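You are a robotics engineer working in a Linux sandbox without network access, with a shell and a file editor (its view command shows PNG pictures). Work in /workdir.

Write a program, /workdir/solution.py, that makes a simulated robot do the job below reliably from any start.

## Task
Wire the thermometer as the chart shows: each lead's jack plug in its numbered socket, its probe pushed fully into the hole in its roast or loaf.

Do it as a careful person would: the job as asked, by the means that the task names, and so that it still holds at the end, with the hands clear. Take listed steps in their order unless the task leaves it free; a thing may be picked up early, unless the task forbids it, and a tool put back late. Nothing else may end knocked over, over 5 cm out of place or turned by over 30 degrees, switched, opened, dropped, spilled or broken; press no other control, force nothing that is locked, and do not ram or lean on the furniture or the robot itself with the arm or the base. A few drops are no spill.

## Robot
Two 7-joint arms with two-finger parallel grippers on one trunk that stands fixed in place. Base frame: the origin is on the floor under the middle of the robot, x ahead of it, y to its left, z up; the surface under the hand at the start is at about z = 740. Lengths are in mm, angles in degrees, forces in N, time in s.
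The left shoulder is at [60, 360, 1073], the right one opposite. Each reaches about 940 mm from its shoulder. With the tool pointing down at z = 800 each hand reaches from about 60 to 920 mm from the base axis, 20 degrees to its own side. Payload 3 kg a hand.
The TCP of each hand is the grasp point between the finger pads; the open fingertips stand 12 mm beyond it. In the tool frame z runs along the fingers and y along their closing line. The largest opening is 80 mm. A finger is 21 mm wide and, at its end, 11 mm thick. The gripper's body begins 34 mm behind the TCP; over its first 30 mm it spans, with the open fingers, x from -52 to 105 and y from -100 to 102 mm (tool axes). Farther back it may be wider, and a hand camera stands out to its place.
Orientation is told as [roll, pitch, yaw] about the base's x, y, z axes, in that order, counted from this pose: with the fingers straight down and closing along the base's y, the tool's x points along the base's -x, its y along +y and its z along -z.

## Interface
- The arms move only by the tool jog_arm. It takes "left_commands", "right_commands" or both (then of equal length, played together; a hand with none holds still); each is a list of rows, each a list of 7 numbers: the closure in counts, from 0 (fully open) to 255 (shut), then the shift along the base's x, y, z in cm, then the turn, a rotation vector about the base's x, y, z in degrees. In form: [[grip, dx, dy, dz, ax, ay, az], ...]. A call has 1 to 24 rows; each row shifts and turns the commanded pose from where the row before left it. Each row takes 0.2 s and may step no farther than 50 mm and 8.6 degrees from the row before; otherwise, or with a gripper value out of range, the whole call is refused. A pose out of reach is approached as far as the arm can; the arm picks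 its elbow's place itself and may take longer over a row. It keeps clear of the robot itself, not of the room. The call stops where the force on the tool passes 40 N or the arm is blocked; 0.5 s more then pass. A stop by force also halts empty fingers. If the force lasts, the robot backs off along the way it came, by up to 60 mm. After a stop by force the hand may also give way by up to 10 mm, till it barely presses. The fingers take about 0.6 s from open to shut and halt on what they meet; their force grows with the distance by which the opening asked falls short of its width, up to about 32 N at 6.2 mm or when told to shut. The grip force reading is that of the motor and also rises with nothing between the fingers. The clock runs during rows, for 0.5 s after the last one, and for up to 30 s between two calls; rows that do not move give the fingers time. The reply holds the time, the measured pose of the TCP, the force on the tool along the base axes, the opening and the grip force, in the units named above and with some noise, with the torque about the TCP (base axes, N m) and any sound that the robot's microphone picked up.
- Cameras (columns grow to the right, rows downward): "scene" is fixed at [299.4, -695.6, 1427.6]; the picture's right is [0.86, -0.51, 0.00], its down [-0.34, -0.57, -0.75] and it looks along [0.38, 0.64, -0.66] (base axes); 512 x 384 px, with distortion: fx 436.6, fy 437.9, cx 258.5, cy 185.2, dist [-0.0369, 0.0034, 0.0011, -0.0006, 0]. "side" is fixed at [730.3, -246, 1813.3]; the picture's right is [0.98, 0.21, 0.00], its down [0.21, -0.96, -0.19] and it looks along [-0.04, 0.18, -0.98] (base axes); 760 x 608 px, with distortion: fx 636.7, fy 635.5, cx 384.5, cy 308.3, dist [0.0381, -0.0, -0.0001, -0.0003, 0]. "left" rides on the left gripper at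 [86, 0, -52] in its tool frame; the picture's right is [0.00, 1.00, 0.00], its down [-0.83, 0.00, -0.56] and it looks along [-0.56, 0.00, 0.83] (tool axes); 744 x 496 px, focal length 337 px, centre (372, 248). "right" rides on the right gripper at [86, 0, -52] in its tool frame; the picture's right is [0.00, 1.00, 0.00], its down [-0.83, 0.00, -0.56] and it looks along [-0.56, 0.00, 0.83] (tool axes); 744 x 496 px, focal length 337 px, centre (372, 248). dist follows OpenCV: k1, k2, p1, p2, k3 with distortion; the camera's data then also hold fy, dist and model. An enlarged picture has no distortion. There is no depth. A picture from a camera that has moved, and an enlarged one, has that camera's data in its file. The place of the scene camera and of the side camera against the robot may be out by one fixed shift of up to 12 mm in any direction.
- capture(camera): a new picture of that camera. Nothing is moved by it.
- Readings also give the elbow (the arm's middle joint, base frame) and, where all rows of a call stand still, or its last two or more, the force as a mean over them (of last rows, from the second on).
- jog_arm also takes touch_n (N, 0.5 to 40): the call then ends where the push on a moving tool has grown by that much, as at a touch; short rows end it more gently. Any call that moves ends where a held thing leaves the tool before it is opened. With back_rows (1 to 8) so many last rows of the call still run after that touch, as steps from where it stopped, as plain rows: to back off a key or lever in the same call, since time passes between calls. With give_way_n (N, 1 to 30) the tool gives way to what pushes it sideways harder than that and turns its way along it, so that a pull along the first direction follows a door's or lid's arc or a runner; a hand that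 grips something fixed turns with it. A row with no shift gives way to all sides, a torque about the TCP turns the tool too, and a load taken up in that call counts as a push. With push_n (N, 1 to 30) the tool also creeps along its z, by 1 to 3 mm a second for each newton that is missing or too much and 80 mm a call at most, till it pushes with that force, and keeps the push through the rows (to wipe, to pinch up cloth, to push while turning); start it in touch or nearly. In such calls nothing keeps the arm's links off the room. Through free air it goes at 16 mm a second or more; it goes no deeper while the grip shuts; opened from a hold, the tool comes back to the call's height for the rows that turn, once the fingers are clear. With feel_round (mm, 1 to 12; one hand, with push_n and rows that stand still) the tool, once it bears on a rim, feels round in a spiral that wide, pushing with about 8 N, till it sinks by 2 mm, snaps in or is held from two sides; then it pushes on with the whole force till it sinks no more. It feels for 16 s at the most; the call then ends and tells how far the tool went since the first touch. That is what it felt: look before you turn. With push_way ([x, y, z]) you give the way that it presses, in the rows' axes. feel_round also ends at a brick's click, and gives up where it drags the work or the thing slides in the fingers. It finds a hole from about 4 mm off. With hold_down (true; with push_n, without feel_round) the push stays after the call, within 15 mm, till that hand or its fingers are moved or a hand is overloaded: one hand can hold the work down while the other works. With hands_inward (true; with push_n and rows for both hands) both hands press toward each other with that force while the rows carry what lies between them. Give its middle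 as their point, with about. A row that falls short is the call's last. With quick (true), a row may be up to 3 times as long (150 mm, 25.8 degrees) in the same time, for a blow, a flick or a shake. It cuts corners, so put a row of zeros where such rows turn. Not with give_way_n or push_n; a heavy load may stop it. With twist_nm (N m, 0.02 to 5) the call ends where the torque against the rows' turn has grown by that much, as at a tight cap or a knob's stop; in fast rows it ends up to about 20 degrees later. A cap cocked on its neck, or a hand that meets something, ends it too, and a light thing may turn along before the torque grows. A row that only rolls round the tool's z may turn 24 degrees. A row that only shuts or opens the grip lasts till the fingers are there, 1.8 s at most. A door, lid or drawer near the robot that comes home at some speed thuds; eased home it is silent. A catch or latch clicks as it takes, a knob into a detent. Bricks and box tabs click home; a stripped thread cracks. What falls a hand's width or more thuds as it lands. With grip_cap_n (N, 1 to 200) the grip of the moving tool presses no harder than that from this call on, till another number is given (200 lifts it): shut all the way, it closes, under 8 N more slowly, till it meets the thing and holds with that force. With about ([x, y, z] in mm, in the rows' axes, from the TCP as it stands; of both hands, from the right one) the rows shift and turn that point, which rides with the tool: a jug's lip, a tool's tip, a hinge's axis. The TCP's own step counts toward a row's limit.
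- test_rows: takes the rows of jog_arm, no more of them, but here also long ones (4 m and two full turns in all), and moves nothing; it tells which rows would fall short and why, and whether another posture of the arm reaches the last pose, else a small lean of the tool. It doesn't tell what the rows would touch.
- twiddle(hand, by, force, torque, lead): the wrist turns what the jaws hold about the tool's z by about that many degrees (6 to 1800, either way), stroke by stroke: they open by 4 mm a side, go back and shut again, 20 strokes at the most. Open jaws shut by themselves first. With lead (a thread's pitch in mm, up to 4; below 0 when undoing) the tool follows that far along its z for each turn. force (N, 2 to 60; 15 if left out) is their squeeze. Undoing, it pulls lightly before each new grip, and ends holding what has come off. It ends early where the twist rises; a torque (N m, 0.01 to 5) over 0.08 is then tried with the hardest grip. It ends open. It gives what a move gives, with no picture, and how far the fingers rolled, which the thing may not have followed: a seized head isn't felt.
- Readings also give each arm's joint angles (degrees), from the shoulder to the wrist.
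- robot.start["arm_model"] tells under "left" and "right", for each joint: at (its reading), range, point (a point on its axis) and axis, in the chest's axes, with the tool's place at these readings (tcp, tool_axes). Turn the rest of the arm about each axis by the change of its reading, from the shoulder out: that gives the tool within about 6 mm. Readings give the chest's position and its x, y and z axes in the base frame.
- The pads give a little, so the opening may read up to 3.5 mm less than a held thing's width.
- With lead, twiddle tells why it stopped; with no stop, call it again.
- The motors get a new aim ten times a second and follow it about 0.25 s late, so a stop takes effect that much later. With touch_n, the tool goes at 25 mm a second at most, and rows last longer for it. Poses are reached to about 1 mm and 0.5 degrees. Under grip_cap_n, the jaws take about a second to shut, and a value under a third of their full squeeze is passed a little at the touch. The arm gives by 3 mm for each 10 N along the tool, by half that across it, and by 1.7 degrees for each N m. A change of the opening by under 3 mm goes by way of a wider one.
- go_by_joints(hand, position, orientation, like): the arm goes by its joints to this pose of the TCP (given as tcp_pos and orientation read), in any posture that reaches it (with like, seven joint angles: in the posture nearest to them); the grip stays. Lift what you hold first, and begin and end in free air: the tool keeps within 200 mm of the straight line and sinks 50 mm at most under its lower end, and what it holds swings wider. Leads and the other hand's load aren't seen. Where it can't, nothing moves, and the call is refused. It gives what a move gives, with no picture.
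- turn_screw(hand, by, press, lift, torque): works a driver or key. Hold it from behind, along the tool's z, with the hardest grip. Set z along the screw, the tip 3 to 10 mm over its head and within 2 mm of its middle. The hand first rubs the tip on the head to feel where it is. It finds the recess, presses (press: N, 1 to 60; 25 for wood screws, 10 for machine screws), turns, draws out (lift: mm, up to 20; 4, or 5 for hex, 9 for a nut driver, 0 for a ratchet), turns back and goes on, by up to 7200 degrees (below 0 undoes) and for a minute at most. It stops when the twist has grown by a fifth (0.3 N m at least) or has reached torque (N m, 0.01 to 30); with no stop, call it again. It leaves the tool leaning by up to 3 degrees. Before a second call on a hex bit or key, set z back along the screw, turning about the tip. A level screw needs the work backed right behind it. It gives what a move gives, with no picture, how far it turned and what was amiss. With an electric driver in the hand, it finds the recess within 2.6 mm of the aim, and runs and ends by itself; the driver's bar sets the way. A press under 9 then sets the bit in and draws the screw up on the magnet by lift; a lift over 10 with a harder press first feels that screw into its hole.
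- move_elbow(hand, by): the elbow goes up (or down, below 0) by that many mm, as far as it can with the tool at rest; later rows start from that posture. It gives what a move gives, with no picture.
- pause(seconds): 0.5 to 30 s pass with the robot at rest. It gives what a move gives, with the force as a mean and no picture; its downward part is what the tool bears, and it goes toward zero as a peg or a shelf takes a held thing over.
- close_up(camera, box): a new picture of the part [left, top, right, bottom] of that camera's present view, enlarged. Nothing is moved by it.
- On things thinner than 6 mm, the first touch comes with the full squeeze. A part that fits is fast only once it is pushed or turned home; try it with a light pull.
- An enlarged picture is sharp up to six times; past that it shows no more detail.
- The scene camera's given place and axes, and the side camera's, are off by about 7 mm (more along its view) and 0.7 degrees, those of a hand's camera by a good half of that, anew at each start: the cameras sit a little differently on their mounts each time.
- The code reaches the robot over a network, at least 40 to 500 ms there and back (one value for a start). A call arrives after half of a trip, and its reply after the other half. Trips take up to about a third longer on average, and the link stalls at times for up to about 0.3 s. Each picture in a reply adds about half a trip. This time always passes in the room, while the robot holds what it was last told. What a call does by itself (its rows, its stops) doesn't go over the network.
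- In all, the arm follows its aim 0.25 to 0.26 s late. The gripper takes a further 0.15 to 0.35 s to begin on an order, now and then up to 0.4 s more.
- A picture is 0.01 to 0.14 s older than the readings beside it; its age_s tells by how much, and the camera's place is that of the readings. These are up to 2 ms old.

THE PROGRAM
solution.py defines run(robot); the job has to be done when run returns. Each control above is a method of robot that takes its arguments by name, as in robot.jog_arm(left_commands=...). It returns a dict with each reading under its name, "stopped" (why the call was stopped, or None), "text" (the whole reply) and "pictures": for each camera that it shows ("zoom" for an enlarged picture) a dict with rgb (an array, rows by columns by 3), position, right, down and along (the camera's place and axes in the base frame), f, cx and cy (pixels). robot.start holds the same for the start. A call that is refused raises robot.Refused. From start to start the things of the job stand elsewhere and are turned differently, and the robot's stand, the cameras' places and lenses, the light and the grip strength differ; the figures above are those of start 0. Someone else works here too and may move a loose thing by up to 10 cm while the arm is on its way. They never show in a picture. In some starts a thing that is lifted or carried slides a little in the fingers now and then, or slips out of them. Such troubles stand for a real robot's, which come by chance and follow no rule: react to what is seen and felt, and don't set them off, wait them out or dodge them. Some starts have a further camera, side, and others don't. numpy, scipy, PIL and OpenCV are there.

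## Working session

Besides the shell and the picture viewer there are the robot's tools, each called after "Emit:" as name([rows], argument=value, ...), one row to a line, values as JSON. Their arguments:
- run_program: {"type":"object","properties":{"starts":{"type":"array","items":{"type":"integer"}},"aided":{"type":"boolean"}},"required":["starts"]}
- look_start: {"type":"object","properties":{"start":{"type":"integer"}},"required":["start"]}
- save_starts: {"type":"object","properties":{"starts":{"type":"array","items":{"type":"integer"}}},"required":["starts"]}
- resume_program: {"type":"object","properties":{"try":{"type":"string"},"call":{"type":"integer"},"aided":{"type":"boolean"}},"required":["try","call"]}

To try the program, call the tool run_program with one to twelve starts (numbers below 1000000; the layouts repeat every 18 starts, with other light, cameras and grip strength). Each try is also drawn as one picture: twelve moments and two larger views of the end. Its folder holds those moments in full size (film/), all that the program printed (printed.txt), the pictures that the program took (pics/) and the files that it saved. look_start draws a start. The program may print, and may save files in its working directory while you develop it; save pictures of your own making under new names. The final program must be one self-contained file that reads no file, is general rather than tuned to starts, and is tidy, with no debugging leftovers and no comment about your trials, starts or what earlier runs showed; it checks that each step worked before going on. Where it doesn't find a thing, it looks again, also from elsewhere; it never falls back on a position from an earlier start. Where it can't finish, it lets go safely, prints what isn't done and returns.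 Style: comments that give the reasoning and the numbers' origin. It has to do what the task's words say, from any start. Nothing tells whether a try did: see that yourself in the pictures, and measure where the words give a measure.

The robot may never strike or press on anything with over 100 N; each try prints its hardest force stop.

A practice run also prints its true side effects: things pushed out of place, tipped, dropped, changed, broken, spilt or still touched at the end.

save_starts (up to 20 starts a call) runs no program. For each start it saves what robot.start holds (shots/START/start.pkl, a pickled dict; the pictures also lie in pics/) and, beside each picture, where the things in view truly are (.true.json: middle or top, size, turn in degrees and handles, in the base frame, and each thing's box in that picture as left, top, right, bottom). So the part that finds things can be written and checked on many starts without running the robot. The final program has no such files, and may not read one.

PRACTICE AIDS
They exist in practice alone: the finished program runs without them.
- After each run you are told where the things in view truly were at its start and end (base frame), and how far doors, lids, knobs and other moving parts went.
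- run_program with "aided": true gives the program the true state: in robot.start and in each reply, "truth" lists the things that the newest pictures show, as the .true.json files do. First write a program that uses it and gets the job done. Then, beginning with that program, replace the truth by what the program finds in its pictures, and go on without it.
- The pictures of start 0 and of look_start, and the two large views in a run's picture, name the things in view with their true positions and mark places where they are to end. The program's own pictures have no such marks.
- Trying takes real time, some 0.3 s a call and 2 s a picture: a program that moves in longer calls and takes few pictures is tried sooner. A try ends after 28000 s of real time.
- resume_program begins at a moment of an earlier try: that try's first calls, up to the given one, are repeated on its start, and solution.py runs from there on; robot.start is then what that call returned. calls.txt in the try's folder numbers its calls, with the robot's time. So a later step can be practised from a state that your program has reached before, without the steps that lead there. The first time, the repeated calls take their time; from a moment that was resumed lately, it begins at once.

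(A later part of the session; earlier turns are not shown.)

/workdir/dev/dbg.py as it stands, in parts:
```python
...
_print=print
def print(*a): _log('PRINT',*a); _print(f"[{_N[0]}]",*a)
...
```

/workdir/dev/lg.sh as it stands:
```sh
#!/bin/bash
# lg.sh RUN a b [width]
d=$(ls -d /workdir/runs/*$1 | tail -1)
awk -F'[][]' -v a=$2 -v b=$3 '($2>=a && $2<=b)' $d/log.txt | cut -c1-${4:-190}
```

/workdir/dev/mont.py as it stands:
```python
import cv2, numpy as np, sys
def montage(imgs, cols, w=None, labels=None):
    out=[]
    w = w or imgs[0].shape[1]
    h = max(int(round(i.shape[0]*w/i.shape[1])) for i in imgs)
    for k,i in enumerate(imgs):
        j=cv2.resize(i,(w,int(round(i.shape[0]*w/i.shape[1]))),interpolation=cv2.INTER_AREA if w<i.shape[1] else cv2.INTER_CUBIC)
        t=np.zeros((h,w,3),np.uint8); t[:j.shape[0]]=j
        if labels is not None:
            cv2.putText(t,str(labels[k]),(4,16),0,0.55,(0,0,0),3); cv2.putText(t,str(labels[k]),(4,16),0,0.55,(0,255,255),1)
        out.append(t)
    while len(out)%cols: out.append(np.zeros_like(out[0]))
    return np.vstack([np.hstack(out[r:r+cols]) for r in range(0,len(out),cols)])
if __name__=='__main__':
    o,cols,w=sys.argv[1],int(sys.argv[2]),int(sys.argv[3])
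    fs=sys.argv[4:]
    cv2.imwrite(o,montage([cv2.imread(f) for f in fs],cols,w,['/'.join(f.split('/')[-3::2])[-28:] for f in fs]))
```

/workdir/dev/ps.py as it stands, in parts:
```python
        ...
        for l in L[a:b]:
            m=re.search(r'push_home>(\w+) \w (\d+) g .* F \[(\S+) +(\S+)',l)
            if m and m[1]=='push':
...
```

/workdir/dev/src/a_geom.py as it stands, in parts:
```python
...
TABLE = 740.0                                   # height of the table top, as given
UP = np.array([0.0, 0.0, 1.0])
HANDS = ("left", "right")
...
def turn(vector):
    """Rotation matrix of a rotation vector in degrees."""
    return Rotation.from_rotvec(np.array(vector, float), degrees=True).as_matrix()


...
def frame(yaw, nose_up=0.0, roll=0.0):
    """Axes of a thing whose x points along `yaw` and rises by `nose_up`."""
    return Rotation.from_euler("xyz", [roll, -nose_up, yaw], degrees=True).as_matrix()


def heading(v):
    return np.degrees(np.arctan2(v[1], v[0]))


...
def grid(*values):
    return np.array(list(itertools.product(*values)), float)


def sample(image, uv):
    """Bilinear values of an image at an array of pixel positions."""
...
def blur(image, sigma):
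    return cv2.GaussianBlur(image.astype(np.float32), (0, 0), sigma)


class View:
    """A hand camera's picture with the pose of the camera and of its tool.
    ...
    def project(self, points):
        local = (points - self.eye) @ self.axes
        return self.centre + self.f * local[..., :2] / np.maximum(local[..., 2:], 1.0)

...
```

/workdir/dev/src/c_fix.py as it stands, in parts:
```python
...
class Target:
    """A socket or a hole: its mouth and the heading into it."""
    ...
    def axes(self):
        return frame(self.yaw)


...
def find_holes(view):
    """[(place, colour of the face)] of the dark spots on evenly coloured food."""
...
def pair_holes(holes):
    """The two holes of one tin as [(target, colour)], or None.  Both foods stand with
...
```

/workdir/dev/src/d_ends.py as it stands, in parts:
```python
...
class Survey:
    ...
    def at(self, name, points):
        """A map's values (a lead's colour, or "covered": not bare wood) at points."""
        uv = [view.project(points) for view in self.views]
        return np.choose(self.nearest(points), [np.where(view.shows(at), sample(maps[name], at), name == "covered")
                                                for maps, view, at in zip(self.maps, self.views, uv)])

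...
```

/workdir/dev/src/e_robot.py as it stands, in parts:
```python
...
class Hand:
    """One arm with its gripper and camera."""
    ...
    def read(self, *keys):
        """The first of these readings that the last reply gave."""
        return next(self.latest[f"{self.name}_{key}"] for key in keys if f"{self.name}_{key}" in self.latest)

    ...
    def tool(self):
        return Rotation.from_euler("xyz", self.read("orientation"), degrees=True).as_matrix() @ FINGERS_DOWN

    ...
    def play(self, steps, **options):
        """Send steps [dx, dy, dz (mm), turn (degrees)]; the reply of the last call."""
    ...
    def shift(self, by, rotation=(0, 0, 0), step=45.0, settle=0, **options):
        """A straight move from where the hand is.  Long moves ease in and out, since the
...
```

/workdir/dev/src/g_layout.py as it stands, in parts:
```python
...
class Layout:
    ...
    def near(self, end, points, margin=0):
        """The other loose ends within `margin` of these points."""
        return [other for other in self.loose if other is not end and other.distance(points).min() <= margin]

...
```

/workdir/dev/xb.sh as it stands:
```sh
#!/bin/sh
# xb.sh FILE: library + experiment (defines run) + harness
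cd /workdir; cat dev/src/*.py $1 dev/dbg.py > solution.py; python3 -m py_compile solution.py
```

```bash
cd /workdir && f(){ dev/lg.sh $1 $2 $3 260 | grep -vE "force r|force l|give_way|circ|off |park|search" | sed -E 's/g 255 //; s/push_home>//' | cut -c1-190; }; f 038_start54 296 318; echo; grep -E "GONE|AGAIN" runs/038_start42/log.txt | cut -c1-200 | head -8;  grep -E "GONE|AGAIN" runs/038_start61/log.txt | sed -E 's/LOOSE.*; GONE/GONE/' | cut -c1-200 | head -14; grep -E "circ|AGAIN|PRINT" runs/038_start64/log.txt | awk -F'[][]' '$2>=551 && $2<=572 || $2>=678 && $2<=692' | cut -c1-120
```

```text
[296] _push>push r 8 [2 -0.1 0 ] -> [734.3 -56.3 805.4] [0 -29 -2] F [-4.2 0.3 0.1] w 10.5 T [749 -56 790] 85
[297] _push>push r 8 [2 -0.1 0 ] -> [734.6 -56.3 805.2] [0 -29 -2] F [-7.1 0.8 -0.6] w 10.5 T [749 -56 790] 86
[298] _push>push r 8 [2 -0.1 0 ] -> [735.9 -56.8 804 ] [0 -29 -2] F [-8.4 -0.4 -0.1] w 10.5 T [752 -57 789] 86
[299] _push>push r 8 [2 -0.1 0 ] -> [738.4 -57 806.5] [0 -29 -2] F [-7.2 -0.5 -0.5] w 10.5 T [754 -58 789] 86
[300] _push>push r 8 [2 -0.1 0 ] -> [740.4 -56.4 806.1] [0 -29 -2] F [-7.2 -1.4 -1.7] w 10.5 T [755 -57 790] 85
[302] _push>push r 8 [2 -0.1 0 ] -> [742.2 -55.9 805 ] [0 -29 -2] F [-9.9 -1.6 0.4] w 10.5 T [757 -57 789] 86
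[304] _push>push r 8 [2 -0.1 0 ] -> [742.6 -57.1 804.3] [0 -29 -2] F [-9.8 -0.9 -0.1] w 10.5 T [758 -58 789] 87
[306] rock r 24 [0 0 0] [0 0 0] push_=6 -> [747.1 -59 805.2] [0 -29 -2] F [-4 -0.9 -0.6] w 10.5 T [761 -59 789] 86
[307] put_in>push_home r 3 [-2 0.1 0 ] -> [747.2 -59 805.3] [0 -29 -2] F [-1.4 1.5 -2.1] w 10.5 T [761 -59 790] 86
[311] straighten r 4 [0 0 0] grip_=2 -> [747.6 -59.1 805.2] [0 -29 -2] F [-1 -1 -1.2] w 11.8 T [761 -59 789] 87
[312] straighten r 7 [-1.6 0 -2.4] [0 -5 0] -> [743.1 -58.5 806.3] [0 -31 -2] F [-2 -2.4 1.6] w 3.6 row 3 (right hand): the held thing left the tool T [761 -59 787] 92
[313] straighten r 4 [0 0 0] grip_=200 -> [743.4 -58.6 806.7] [0 -30 -2] F [-2.2 -0.4 1.3] w 0.2 T [761 -60 787] 92
[314] r 12 [-47.7 2 0 ] touch=12 -> [696.3 -55.8 806.2] [0 -31 -2] F [-0.6 -0.8 0.2] w 0.2 T [761 -60 788] 90
[314] PRINT green plug: it slipped out of the fingers

[288] AGAIN 0 [0 0 0] 0.0 [-0.7 1.8] [-1.1 2.5] [1.5 1.5] [1.3 0.5]
[302] LOOSE blue probe [668 -344] -90 c0; yellow probe [592 375] 113 c0; green probe [647 279] 100 c0; red probe [592 -367] -92 c0; GONE redplug
[615] LOOSE GONE redplug
[404] AGAIN 1 [17.6 -11.1 1.2] 3.8 [0.5 2.5] [0.3 0.8] [-0.6 -0.1] [-0.1 1.3]
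[455] AGAIN 1 [0.1 2.2 -0.1] -0.4 [-0.7 -1.4] [-0.8 -0.6] [1.1 -0.1] [0.9 -0.5]
[567] AGAIN 0 [0 0 0] 0.0 [2.4 0.8] [1.8 0.1] [-1.5 0 ] [-1.2 0.4]
[581] GONE greenplug redplug
[671] GONE greenplug redplug
[694] GONE greenplug redplug
[723] GONE greenplug redplug
[809] GONE greenplug redplug
[838] GONE greenplug redplug
[551] PRINT green probe: it did not snap home
[557] circ [829.7 375.6 784.5] yaw -0.0 q 1.00 n 60
[559] circ [742.9 -266.9 784.5] yaw 0.0 q 1.00 n 60
[559] AGAIN 0 [0 0 0] 0.0 [92.7 -6.5] [0 0] [0 0] [1.4 -1.2]
[678] PRINT yellow probe: it is not where it was seen
[687] circ [675.2 342.4 784.5] yaw -0.0 q 0.58 n 35
[691] circ [661.4 325.5 784.5] yaw -0.0 q 0.85 n 51
[691] AGAIN 0 [0 0 0] 0.0 [0 0] [0 0] [0 0] [0 0]
[691] PRINT Going by the last sight, since the food on the left was not found
```

```bash
cd /workdir && cat > dev/x8.py <<'E'


def run(robot):
    latest=dict(robot.start)
    name=[n for n in HANDS if latest[n+'_gripper_width']<20][0]
    hand=Hand(robot,name,latest); hand.grip=255
    way=frame(heading(np.cross(hand.tool[:,1],UP)))[:,0]; way*=np.sign(way[0])
    def tr(tag):
        r=robot.capture(camera=name); T={t['name']:t for t in r['truth']}
        t=min((t for t in T.values() if 'plug' in t['name'] or t['name'].endswith('probe')),key=lambda t:np.linalg.norm(np.array(t['centre'])-hand.tcp))
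        f=min((t for t in T.values() if 'loaf' in t['name'] or 'roast' in t['name'] and 'tin' not in t['name'] or 'therm' in t['name']),key=lambda f:abs(f['centre'][1]-t['centre'][1]))
        _print(tag,'F',np.array(hand.read('mean force','wrist_force')),'M',(np.array(hand.read('torque'))*1000).round(),hand.tcp,np.array(hand.read('orientation')),hand.opening,'tilt',t['tilt'],'f',f['centre'][0],f['yaw'],'gap',f['centre'][0]-t['centre'][0],hand.heard)
        return t
    Z=[np.zeros(6)]
    t=tr('start')
    hand.play(Z*4,grip_cap_n=2); hand.shift(UP*DZ,settle=2); hand.play(Z*4,grip_cap_n=CAP)
    if DYAW: hand.play([np.r_[0,0,0,0,0,DYAW/3]]*3+Z,about=(np.array(t['centre'])+way*30-hand.tcp).tolist()); way=turn(UP*DYAW)@way
    tr('inj')
    for k in range(12):
        r=hand.play([np.r_[way*5/4,0,0,0]]*4+Z*4,**OPT); tr('push')
        if 'snap' in hand.heard: break
E
(echo "DZ=3.5;DYAW=0;CAP=200;OPT=dict(give_way_n=1)"; cat dev/x8.py) > dev/x6g.py; dev/xb.sh dev/x6g.py
```

```text
(no output)
```

Emit:
resume_program(try="038_start42", call=334, aided=true)

```text
start 42: the program ran to its end; ended at 649 s after 29 calls; force stops 0; side effects: th yellow lead probe is still touched; picture: runs/039_start42/film.png
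truly, at the start (base frame, mm): blue probe lead middle [643.0, -60.0, 743.0]; blue jack plug middle [633.0, 210.0, 746.0], turned -177.0 degrees; blue probe middle [670.0, -354.0, 747.0], turned 3.0 degrees; yellow probe lead middle [608.0, 81.0, 742.0]; yellow jack plug middle [624.0, -189.0, 746.0], turned -174.0 degrees; yellow probe middle [592.0, 377.0, 747.0], turned 2.0 degrees; green probe lead middle [646.0, -19.0, 742.0]; green jack plug middle [634.0, -287.0, 746.0], turned -176.0 degrees; green probe middle [672.0, 274.0, 747.0], turned -6.0 degrees; red probe lead middle [583.0, -85.0, 742.0]; red jack plug middle [580.0, 186.0, 746.0], turned -177.0 degrees; red probe middle [587.0, -381.0, 747.0], turned 0.0 degrees; meat loaf middle [838.0, -313.0, 780.0], turned -88.0 degrees; bread loaf middle [853.0, 199.0, 794.0], turned -85.0 degrees; pork roast middle [830.0, -173.0, 782.0], turned -88.0 degrees; beef roast middle [834.0, 338.0, 786.0], turned -85.0 degrees
truly, at the end (base frame, mm): blue probe lead middle [666.0, -85.0, 756.0]; blue jack plug middle [764.0, 60.0, 788.0], turned 53.0 degrees; blue probe middle [668.0, -363.0, 748.0], turned -179.0 degrees; yellow probe lead middle [619.0, 80.0, 765.0]; yellow jack plug middle [767.0, 22.0, 788.0], turned -92.0 degrees; yellow probe middle [760.0, 194.0, 795.0], turned -180.0 degrees; green probe lead middle [685.0, 55.0, 754.0]; green jack plug middle [768.0, -16.0, 788.0], turned 94.0 degrees; green probe middle [643.0, 302.0, 748.0], turned -170.0 degrees; red probe lead middle [595.0, -135.0, 753.0]; red jack plug middle [771.0, -54.0, 788.0], turned -85.0 degrees; red probe middle [588.0, -384.0, 748.0], turned 179.0 degrees; bread loaf middle [864.0, 201.0, 799.0], turned -86.0 degrees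; roasting tin middle [846.0, 268.0, 749.0], turned -85.0 degrees; beef roast middle [835.0, 338.0, 786.0], turned -85.0 degrees; grey thermometer middle [829.0, 7.0, 804.0], turned -86.0 degrees
start F [ 0.   0.1 -0.1] M [ 10. -40.   0.] [701.6 186.4 793.2] [  0.3 -16.1   3.9] 12.6 tilt 89 f 853.0 -85.0 gap 118.0 
inj F [-0.2  0.  -2.7] M [-20.  20.  30.] [701.4 186.8 795.9] [  0.2 -15.9   4. ] 12.7 tilt 87 f 853.0 -85.0 gap 118.0 
push F [-0.4  0.3 -2.5] M [-40.  40.  20.] [705.6 187.  796.3] [  0.2 -15.9   4.1] 12.7 tilt 87 f 856.0 -85.0 gap 117.0 
push F [-0.   0.2 -2.8] M [-10.  50.   0.] [707.6 186.9 796.2] [  0.2 -15.8   4. ] 12.7 tilt 87 f 859.0 -86.0 gap 117.0 
push F [-0.7 -0.1 -2.9] M [-10. 100. -30.] [709.  187.2 798.4] [  0.2 -15.8   4. ] 12.7 tilt 87 f 861.0 -86.0 gap 118.0 
push F [-0.7 -0.2 -2.6] M [-40.  60.   0.] [710.1 189.5 797.5] [  0.2 -15.8   4. ] 12.7 tilt 87 f 862.0 -86.0 gap 117.0 
push F [ 0.2  0.2 -3.1] M [-30. 140.   0.] [712.6 188.8 798.8] [  0.2 -15.8   4. ] 12.7 tilt 87 f 862.0 -86.0 gap 116.0 
push F [-0.8  0.1 -2.7] M [ 20. 170.  30.] [714.2 189.4 798.1] [  0.2 -15.8   4. ] 12.7 tilt 87 f 863.0 -86.0 gap 114.0 
push F [-0.7 -0.1 -2.9] M [-10. 160.  20.] [717.4 189.3 801.2] [  0.2 -15.8   4. ] 12.7 tilt 87 f 863.0 -86.0 gap 112.0 
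push F [ 0.1 -0.  -3.3] M [ 20. 170. -50.] [719.1 190.7 801.2] [  0.2 -15.8   4. ] 12.7 tilt 87 f 863.0 -86.0 gap 110.0 
push F [-0.6  0.2 -3.3] M [-30. 180.  20.] [719.9 189.6 802.2] [  0.2 -15.7   4. ] 12.7 tilt 87 f 864.0 -86.0 gap 110.0 
push F [ 0.1  0.1 -4.2] M [  0. 240. -50.] [722.2 190.7 801.6] [  0.2 -15.6   4. ] 12.7 tilt 87 f 864.0 -86.0 gap 108.0 
push F [-1.   0.1 -3.5] M [-40. 250. -40.] [724.6 192.1 802.2] [  0.2 -15.6   4. ] 12.7 tilt 87 f 864.0 -86.0 gap 106.0 
push F [ 0.   0.1 -4.1] M [  0. 260. -50.] [725.5 192.1 804.8] [  0.2 -15.5   4. ] 12.7 tilt 87 f 864.0 -86.0 gap 104.0
```

```bash
cd /workdir && python3 - <<'E'
s=open('/workdir/dev/x8.py').read()
s=s.replace("""        if 'snap' in hand.heard: break
""","""        if 'snap' in hand.heard: break
        load=np.array(hand.read('mean force')); side=load-way*(load@way)
        if np.linalg.norm(side)>TH: hand.shift(np.clip(side/GAIN,-1.5,1.5),settle=1)
""").replace("range(12)","range(14)").replace("'M',(np.array(hand.read('torque'))*1000).round(),hand.tcp,np.array(hand.read('orientation')),","hand.tcp,")
s=s.replace("hand.shift(UP*DZ,settle=2); hand.play(Z*4,grip_cap_n=CAP)","hand.play(Z*4,grip_cap_n=CAP); hand.play([np.r_[0,0,0,np.cross(UP,way)*DP/3]]*3+Z,about=(np.array(t['centre'])+way*24-hand.tcp).tolist())")
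open('/workdir/dev/x8.py','w').write(s)
E
(echo "DP=3.5;DYAW=0;CAP=5;OPT={};TH=0.7;GAIN=2"; cat dev/x8.py) > dev/x6g.py; dev/xb.sh dev/x6g.py
```

```text
(no output)
```

Emit:
resume_program(try="038_start42", call=334, aided=true)

```text
start 42: the program ran to its end; ended at 651 s after 31 calls; force stops 0; side effects: th yellow lead probe is still touched; picture: runs/040_start42/film.png
truly, at the start (base frame, mm): blue probe lead middle [643.0, -60.0, 743.0]; blue jack plug middle [633.0, 210.0, 746.0], turned -177.0 degrees; blue probe middle [670.0, -354.0, 747.0], turned 3.0 degrees; yellow probe lead middle [608.0, 81.0, 742.0]; yellow jack plug middle [624.0, -189.0, 746.0], turned -174.0 degrees; yellow probe middle [592.0, 377.0, 747.0], turned 2.0 degrees; green probe lead middle [646.0, -19.0, 742.0]; green jack plug middle [634.0, -287.0, 746.0], turned -176.0 degrees; green probe middle [672.0, 274.0, 747.0], turned -6.0 degrees; red probe lead middle [583.0, -85.0, 742.0]; red jack plug middle [580.0, 186.0, 746.0], turned -177.0 degrees; red probe middle [587.0, -381.0, 747.0], turned 0.0 degrees; meat loaf middle [838.0, -313.0, 780.0], turned -88.0 degrees; bread loaf middle [853.0, 199.0, 794.0], turned -85.0 degrees; pork roast middle [830.0, -173.0, 782.0], turned -88.0 degrees; beef roast middle [834.0, 338.0, 786.0], turned -85.0 degrees
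truly, at the end (base frame, mm): blue probe lead middle [666.0, -85.0, 756.0]; blue jack plug middle [764.0, 60.0, 788.0], turned 53.0 degrees; blue probe middle [668.0, -363.0, 748.0], turned -179.0 degrees; yellow probe lead middle [623.0, 81.0, 760.0]; yellow jack plug middle [767.0, 22.0, 788.0], turned -92.0 degrees; yellow probe middle [772.0, 192.0, 785.0], turned 64.0 degrees; green probe lead middle [685.0, 55.0, 754.0]; green jack plug middle [768.0, -16.0, 788.0], turned 94.0 degrees; green probe middle [643.0, 302.0, 748.0], turned -170.0 degrees; red probe lead middle [595.0, -135.0, 753.0]; red jack plug middle [771.0, -54.0, 788.0], turned -85.0 degrees; red probe middle [588.0, -384.0, 748.0], turned 179.0 degrees; bread loaf middle [861.0, 199.0, 794.0], turned -85.0 degrees; roasting tin middle [845.0, 269.0, 749.0], turned -85.0 degrees; beef roast middle [834.0, 338.0, 786.0], turned -85.0 degrees; grey thermometer middle [829.0, 7.0, 804.0], turned -86.0 degrees
start F [ 0.   0.1 -0.1] [701.6 186.4 793.2] 12.6 tilt 89 f 853.0 -85.0 gap 118.0 
inj F [-0.8 -0.2 -2.5] [701.6 187.1 795.9] 13.8 tilt 88 f 853.0 -85.0 gap 118.0 
push F [-3.3 -0.2 -1.9] [705.  186.6 794.8] 13.8 tilt 88 f 856.0 -85.0 gap 118.0 
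push F [-1.9 -0.3 -1.4] [712.  187.3 794.7] 13.8 tilt 88 f 861.0 -85.0 gap 118.0 
push F [-0.7  0.1 -0.3] [715.7 187.6 792.8] 13.8 tilt 89 f 861.0 -85.0 gap 114.0 
push F [-3.9 -0.8 -0.7] [718.6 189.2 793.3] 13.8 tilt 90 f 861.0 -85.0 gap 110.0 
push F [-1.5  0.1 -0.8] [726.1 189.5 794.4] 13.8 tilt 90 f 861.0 -85.0 gap 106.0 
push F [-3.7 -0.4  0.3] [729.3 188.7 793. ] 13.8 tilt 90 f 861.0 -85.0 gap 103.0 
push F [-3.5  0.1 -0.5] [734.1 189.2 793.5] 13.8 tilt 90 f 861.0 -85.0 gap 99.0 
push F [-3.2 -0.3 -0.9] [739.7 189.7 792.9] 13.8 tilt 90 f 861.0 -85.0 gap 95.0 
push F [-4.1 -0.   0.8] [742.8 189.3 791.6] 13.8 tilt 91 f 861.0 -85.0 gap 92.0 
push F [-4.7  0.3 -0.4] [748.2 189.9 791.6] 13.8 tilt 90 f 861.0 -85.0 gap 89.0 snap
```

```bash
cd /workdir && cat dev/show.py | head -40; python3 - <<'E'
import pickle,cv2,numpy as np
ims=[]
for run,ns in (('038_start64',(13,15,687)),('038_start48',(589,)),('038_start54',(13,15))):
    P=pickle.load(open(f'/workdir/runs/{run}/pics.pkl','rb'))
    print(run,[(p['n'],p['tag']) for p in P[:9]])
    for n in ns:
        c=[p for p in P if 'search' in p['tag']]
        p=min(c,key=lambda p:abs(p['n']-n)); print(p['n'],p['tag'])
        ims.append(cv2.resize(cv2.imdecode(p['jpg'],1),(620,413))[::-1,::-1])
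cv2.imwrite('/workdir/view/a.png',np.vstack([np.hstack(ims[i:i+3]) for i in (0,3)]))
E
```

```text
"""show.py RUN 'calls' [cols] [width]: pictures taken at these call numbers (a-b ranges) with overlays"""
import pickle,sys,cv2,glob,numpy as np
sys.path.insert(0,'/workdir/dev')
from mont import montage
ims=[];lab=[]
args=sys.argv[1:]; cols=3; w=620
if args[-1].startswith('c'): cols=int(args.pop()[1:]); w=min(744,1860//cols)
for run,sel in zip(args[::2],args[1::2]):
    P=pickle.load(open(sorted(glob.glob(f'/workdir/runs/*{run}'))[-1]+'/pics.pkl','rb'))
    if sel.startswith('@'): pick=[p for p in P if sel[1:] in p['tag']]
    else:
        R=[tuple(map(int,(s.split('-')*2)[:2])) for s in sel.split(',')]; pick=[p for p in P if any(a<=p['n']<=b for a,b in R)]
    for p in pick:
        im=cv2.imdecode(p['jpg'],1)
        for l in p['lines']: cv2.polylines(im,[(np.array(l)*16).astype(np.int32)],True,(255,255,0),1,cv2.LINE_AA,4)
        ims.append(im); lab.append(f"{run} {p['n']} {p['tag'][-40:]}")
cv2.imwrite('/workdir/view/a.png',montage(ims[:30],cols,w,lab)); print(len(ims))
038_start64 [(6, 'locate_sockets>search'), (8, 'look_round>search'), (10, 'search_tin>search'), (12, 'search_tin>search'), (15, 'survey'), (16, 'survey'), (21, 'grasp'), (23, 'grasp'), (28, 'see_held')]
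12 search_tin>search
12 search_tin>search
687 search_tin>search
038_start48 [(6, 'locate_sockets>search'), (8, 'locate_sockets>search'), (10, 'look_round>search'), (12, 'look_round>search'), (14, 'look_round>search'), (16, 'search_tin>search'), (18, 'search_tin>search'), (21, 'survey'), (22, 'survey')]
589 search_tin>search
038_start54 [(6, 'locate_sockets>search'), (8, 'look_round>search'), (10, 'search_tin>search'), (12, 'search_tin>search'), (15, 'survey'), (16, 'survey'), (21, 'grasp'), (23, 'grasp'), (28, 'see_held')]
12 search_tin>search
12 search_tin>search
```

View /workdir/view/a.png

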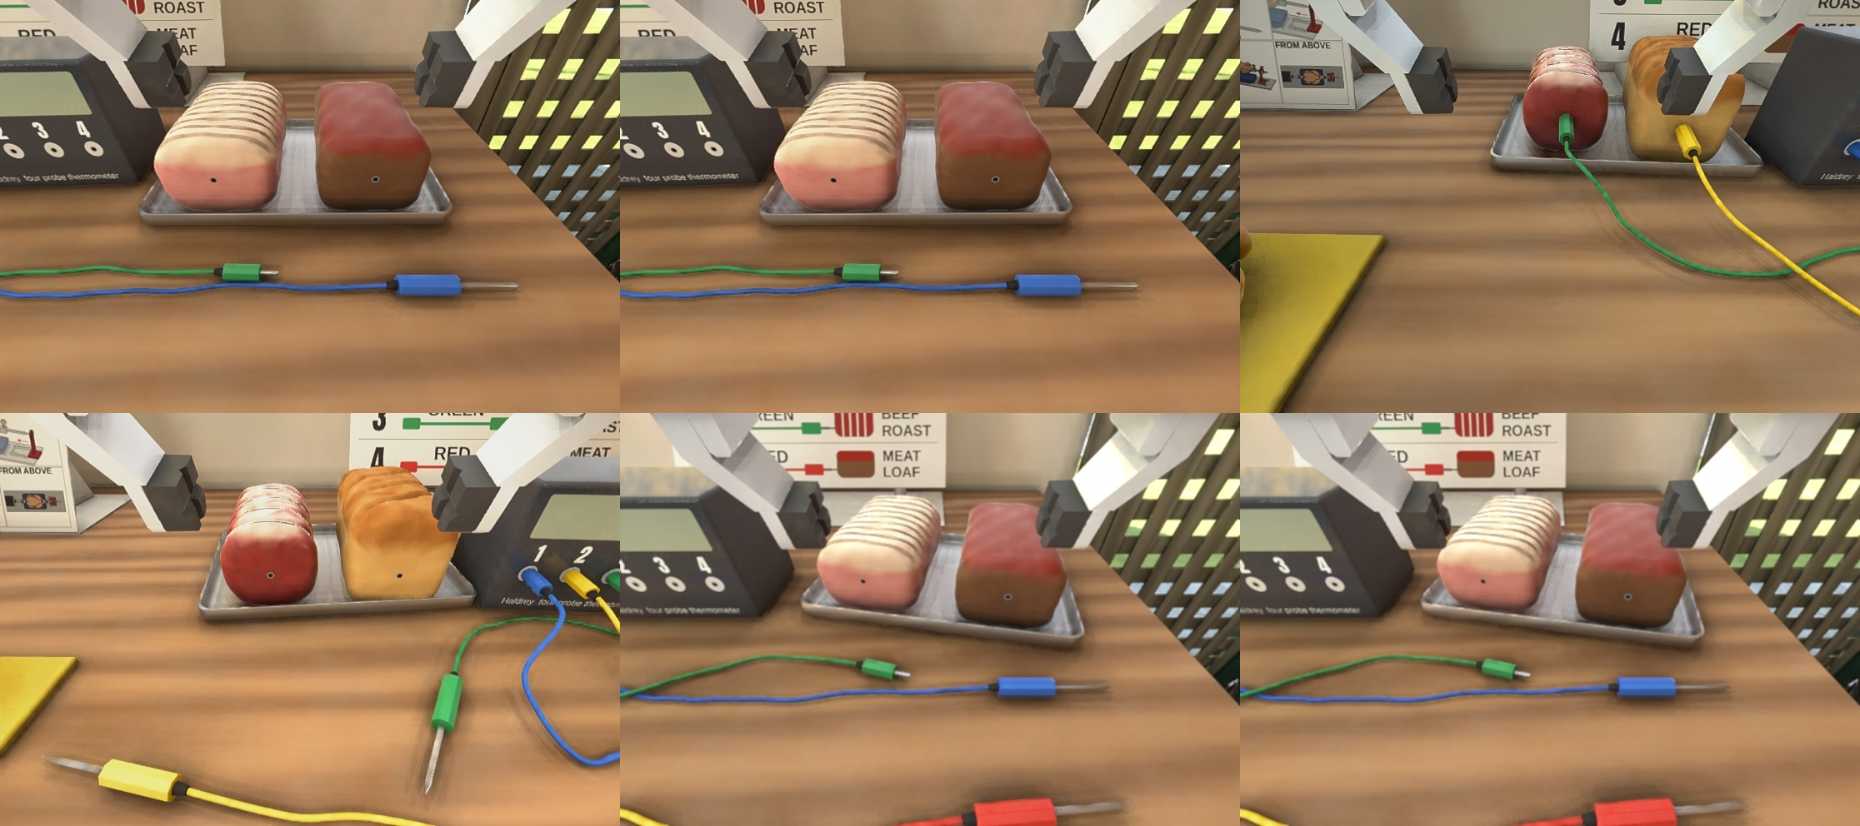

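```bash
cd /workdir && cat dev/t2.py | head -30; cat > dev/t6.py <<'E'
import sys,glob,pickle,re,time
sys.path.insert(0,'/workdir/dev')
from t2 import *
def find_tin(view, near):
    grey = blur(np.log(view.rgb.max(2) + 20.0), 0.8)
    aheads, foot = np.arange(-65.0, 0), np.r_[near.at[:2], TABLE + 18]
    band = grid(aheads, np.arange(-110, 111, 4), [0])

    def rises(yaw):
        profile = sample(grey, view.project(foot + band @ frame(yaw).T)).reshape(len(aheads), -1)
        return np.gradient(profile.mean(1))

    yaw = max(np.arange(-30, 30, 0.25), key=lambda yaw: (rises(yaw) ** 2).sum())
    return Target(foot + frame(yaw)[:, 0] * aheads[rises(yaw).argmax()], yaw), rises(yaw)
E0=[]
for d in sorted(sum([glob.glob(f'/workdir/runs/{p}_*') for p in sys.argv[1:]],[])):
    P=pickle.load(open(d+'/pics.pkl','rb')); out=[]
    for p in [p for p in P if 'search_tin' in p['tag']][:2]:
        v=View.__new__(View); v.__dict__.update(p['cam']); v.rgb=np.ascontiguousarray(cv2.imdecode(p['jpg'],1)[:,:,::-1])
        pair=pair_holes(find_holes(v))
        if not pair: continue
        mid=Target((pair[0][0].at+pair[1][0].at)/2,pair[0][0].yaw)
        t,r=find_tin(v,mid); E0.append(t.yaw-mid.yaw)
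        out.append(f"{mid.yaw:5.1f} {t.yaw:6.2f} a{(t.at-mid.at)@mid.axes[:,0]:4.0f} {r.max():.2f} min {r.min():.2f}@{r.argmin()-65}")
    print(d[-7:],' | '.join(out))
print(np.std(E0),np.abs(E0).max())
E
python3 dev/t6.py 029 031
```

```text
"""offline planner test on saved survey pictures"""
import re
from ortho import *
class FakeHand:
    def __init__(s,n): s.name=n
    def reaches(s,p): return True
def job_of(run):
    log=open(sorted(glob.glob(f'/workdir/runs/*{run}'))[-1]+'/log.txt').read()
    j=Wiring.__new__(Wiring); j.hands={n:FakeHand(n) for n in HANDS}
    c=[l for l in log.split('\n') if 'CHART' in l][0]; j.chart=eval(c[c.index('CHART')+6:c.index(')]')+2])
    H=eval(re.sub(r'(\d) ?\]',r'\1]',c[c.index('{'):]).replace('array','np.array')); j.holes={k:Target(*v) for k,v in H.items()}
    m=re.findall(r'circ \[([^\]]*)\] yaw (\S+)',log[:log.index('CHART')]); m=[x for x in m if abs(float(x[0].split()[2])-784.5)>0.15][-1]
    j.sockets=Target(list(map(float,m[0].split())),float(m[1])); j.middle=j.sockets.at[1]
    n=list(j.holes); j.tins={h:(f,Target((j.holes[f[0]].at+j.holes[f[1]].at)/2,j.holes[f[0]].yaw)) for h,f in zip(HANDS,(n[:2],n[2:]))}
    j.snapped=set(ENDS); j.seated=set(); j.effort=dict.fromkeys(ENDS,0); j.relaid=dict.fromkeys(ENDS,0); j.raked=dict.fromkeys(ENDS,0); j.awkward=set(); j.doubted=[]; j.missed=[]
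    return j
def layout_of(j,views):
    sv=Survey(views,j.fixtures(),[j.at_home(*k) for k in j.snapped]); j.seated={e.key for e in sv.seated}
    loose=[e for c in COLOURS for e in sv.find(c,[s for s in (PLUG,PROBE) if (c,s) not in j.seated],[])]
    return Layout(sv,loose,j.blocks(),[])
if __name__=='__main__':
  ims=[];lab=[]; a=sys.argv[1:]
  for run,sel in zip(a[::2],a[1::2]):
    V=views_of(run)
    for i in map(int,sel.split(',')):
        if i>=len(V): continue
        j=job_of(run); t0=time.time(); lay=layout_of(j,V[i]); t1=time.time()
        im,px=mosaic(V[i]); P=lambda pts,col,closed=False,w=1:cv2.polylines(im,[(px(np.array(pts))*16).astype(np.int32)],closed,col,w,cv2.LINE_AA,4)
        for e in lay.loose: P(e.spine()[[0,-1]],(255,255,255)); 
        txt=[]
start36   5.5   5.75 a -31 0.08 min -0.18@-13 | -10.6 -10.75 a -17 0.09 min -0.20@-13
start38   1.9   1.75 a -17 0.06 min -0.14@-13 |   2.6   3.00 a -17 0.06 min -0.15@-13
start39   3.5   3.50 a -15 0.06 min -0.18@-12 |  -0.1  -0.25 a -31 0.05 min -0.19@-13
start42   4.1   4.25 a -17 0.06 min -0.14@-13 |   2.5   2.25 a -16 0.08 min -0.21@-13
start43  -0.6  -0.25 a -16 0.12 min -0.22@-13 |   5.4   5.00 a -17 0.07 min -0.16@-13
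start44  -4.5  -4.00 a -29 0.04 min -0.16@-13 |   5.8   6.00 a -22 0.04 min -0.14@-13
start47   6.5   6.50 a -16 0.07 min -0.24@-13 |  -9.4  -9.00 a -16 0.06 min -0.16@-12
start49   9.2   9.00 a -16 0.06 min -0.16@-12 |  -3.9  -4.25 a -17 0.05 min -0.15@-13
start50   6.5   6.75 a -23 0.04 min -0.11@-13 |   0.3   0.00 a -17 0.07 min -0.16@-13
start51  -2.3  -2.25 a -31 0.05 min -0.13@-13 |  -3.4  -3.50 a -22 0.05 min -0.15@-13
start52   4.7   4.75 a -16 0.06 min -0.18@-13 |  -2.9  -3.00 a -17 0.06 min -0.17@-13
start53  -1.9  -1.50 a -18 0.05 min -0.13@-13 |   1.7   1.75 a -31 0.05 min -0.19@-13
start19  -0.8  -0.50 a -16 0.07 min -0.21@-13 |   2.5   2.25 a -17 0.06 min -0.15@-13
start37  -0.7  -0.50 a -17 0.06 min -0.19@-13 |   2.0   2.00 a -17 0.06 min -0.17@-13
start40   3.6   3.50 a -30 0.07 min -0.20@-13 |  -6.0  -6.25 a -22 0.06 min -0.17@-13
start41   8.2   8.25 a -31 0.08 min -0.16@-13 |   3.7   3.25 a -28 0.07 min -0.19@-13
start45   2.0   2.25 a -17 0.06 min -0.16@-14 |  -6.8  -6.25 a -23 0.05 min -0.15@-13
start46  -0.4  -0.50 a -16 0.09 min -0.21@-13 |   0.2   0.00 a -17 0.07 min -0.17@-13
start48  -0.1   0.25 a -17 0.05 min -0.16@-13 |  -1.5  -1.50 a -17 0.05 min -0.17@-13
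start55  -0.8  -0.75 a -21 0.07 min -0.19@-12 |   2.5   2.25 a -31 0.08 min -0.18@-13
start58   3.7   3.75 a -18 0.05 min -0.13@-14 |  -6.7  -6.75 a -17 0.06 min -0.18@-14
start59   8.0   8.00 a -30 0.06 min -0.16@-13 |   3.5   3.25 a -17 0.06 min -0.18@-13
start63   2.2   2.50 a -22 0.07 min -0.15@-13 |  -6.3  -6.50 a -31 0.07 min -0.20@-13
start66  -0.0   0.25 a -17 0.06 min -0.15@-13 |  -1.5  -1.25 a -17 0.05 min -0.15@-13
0.24972310381642712 0.5747385819343691
```

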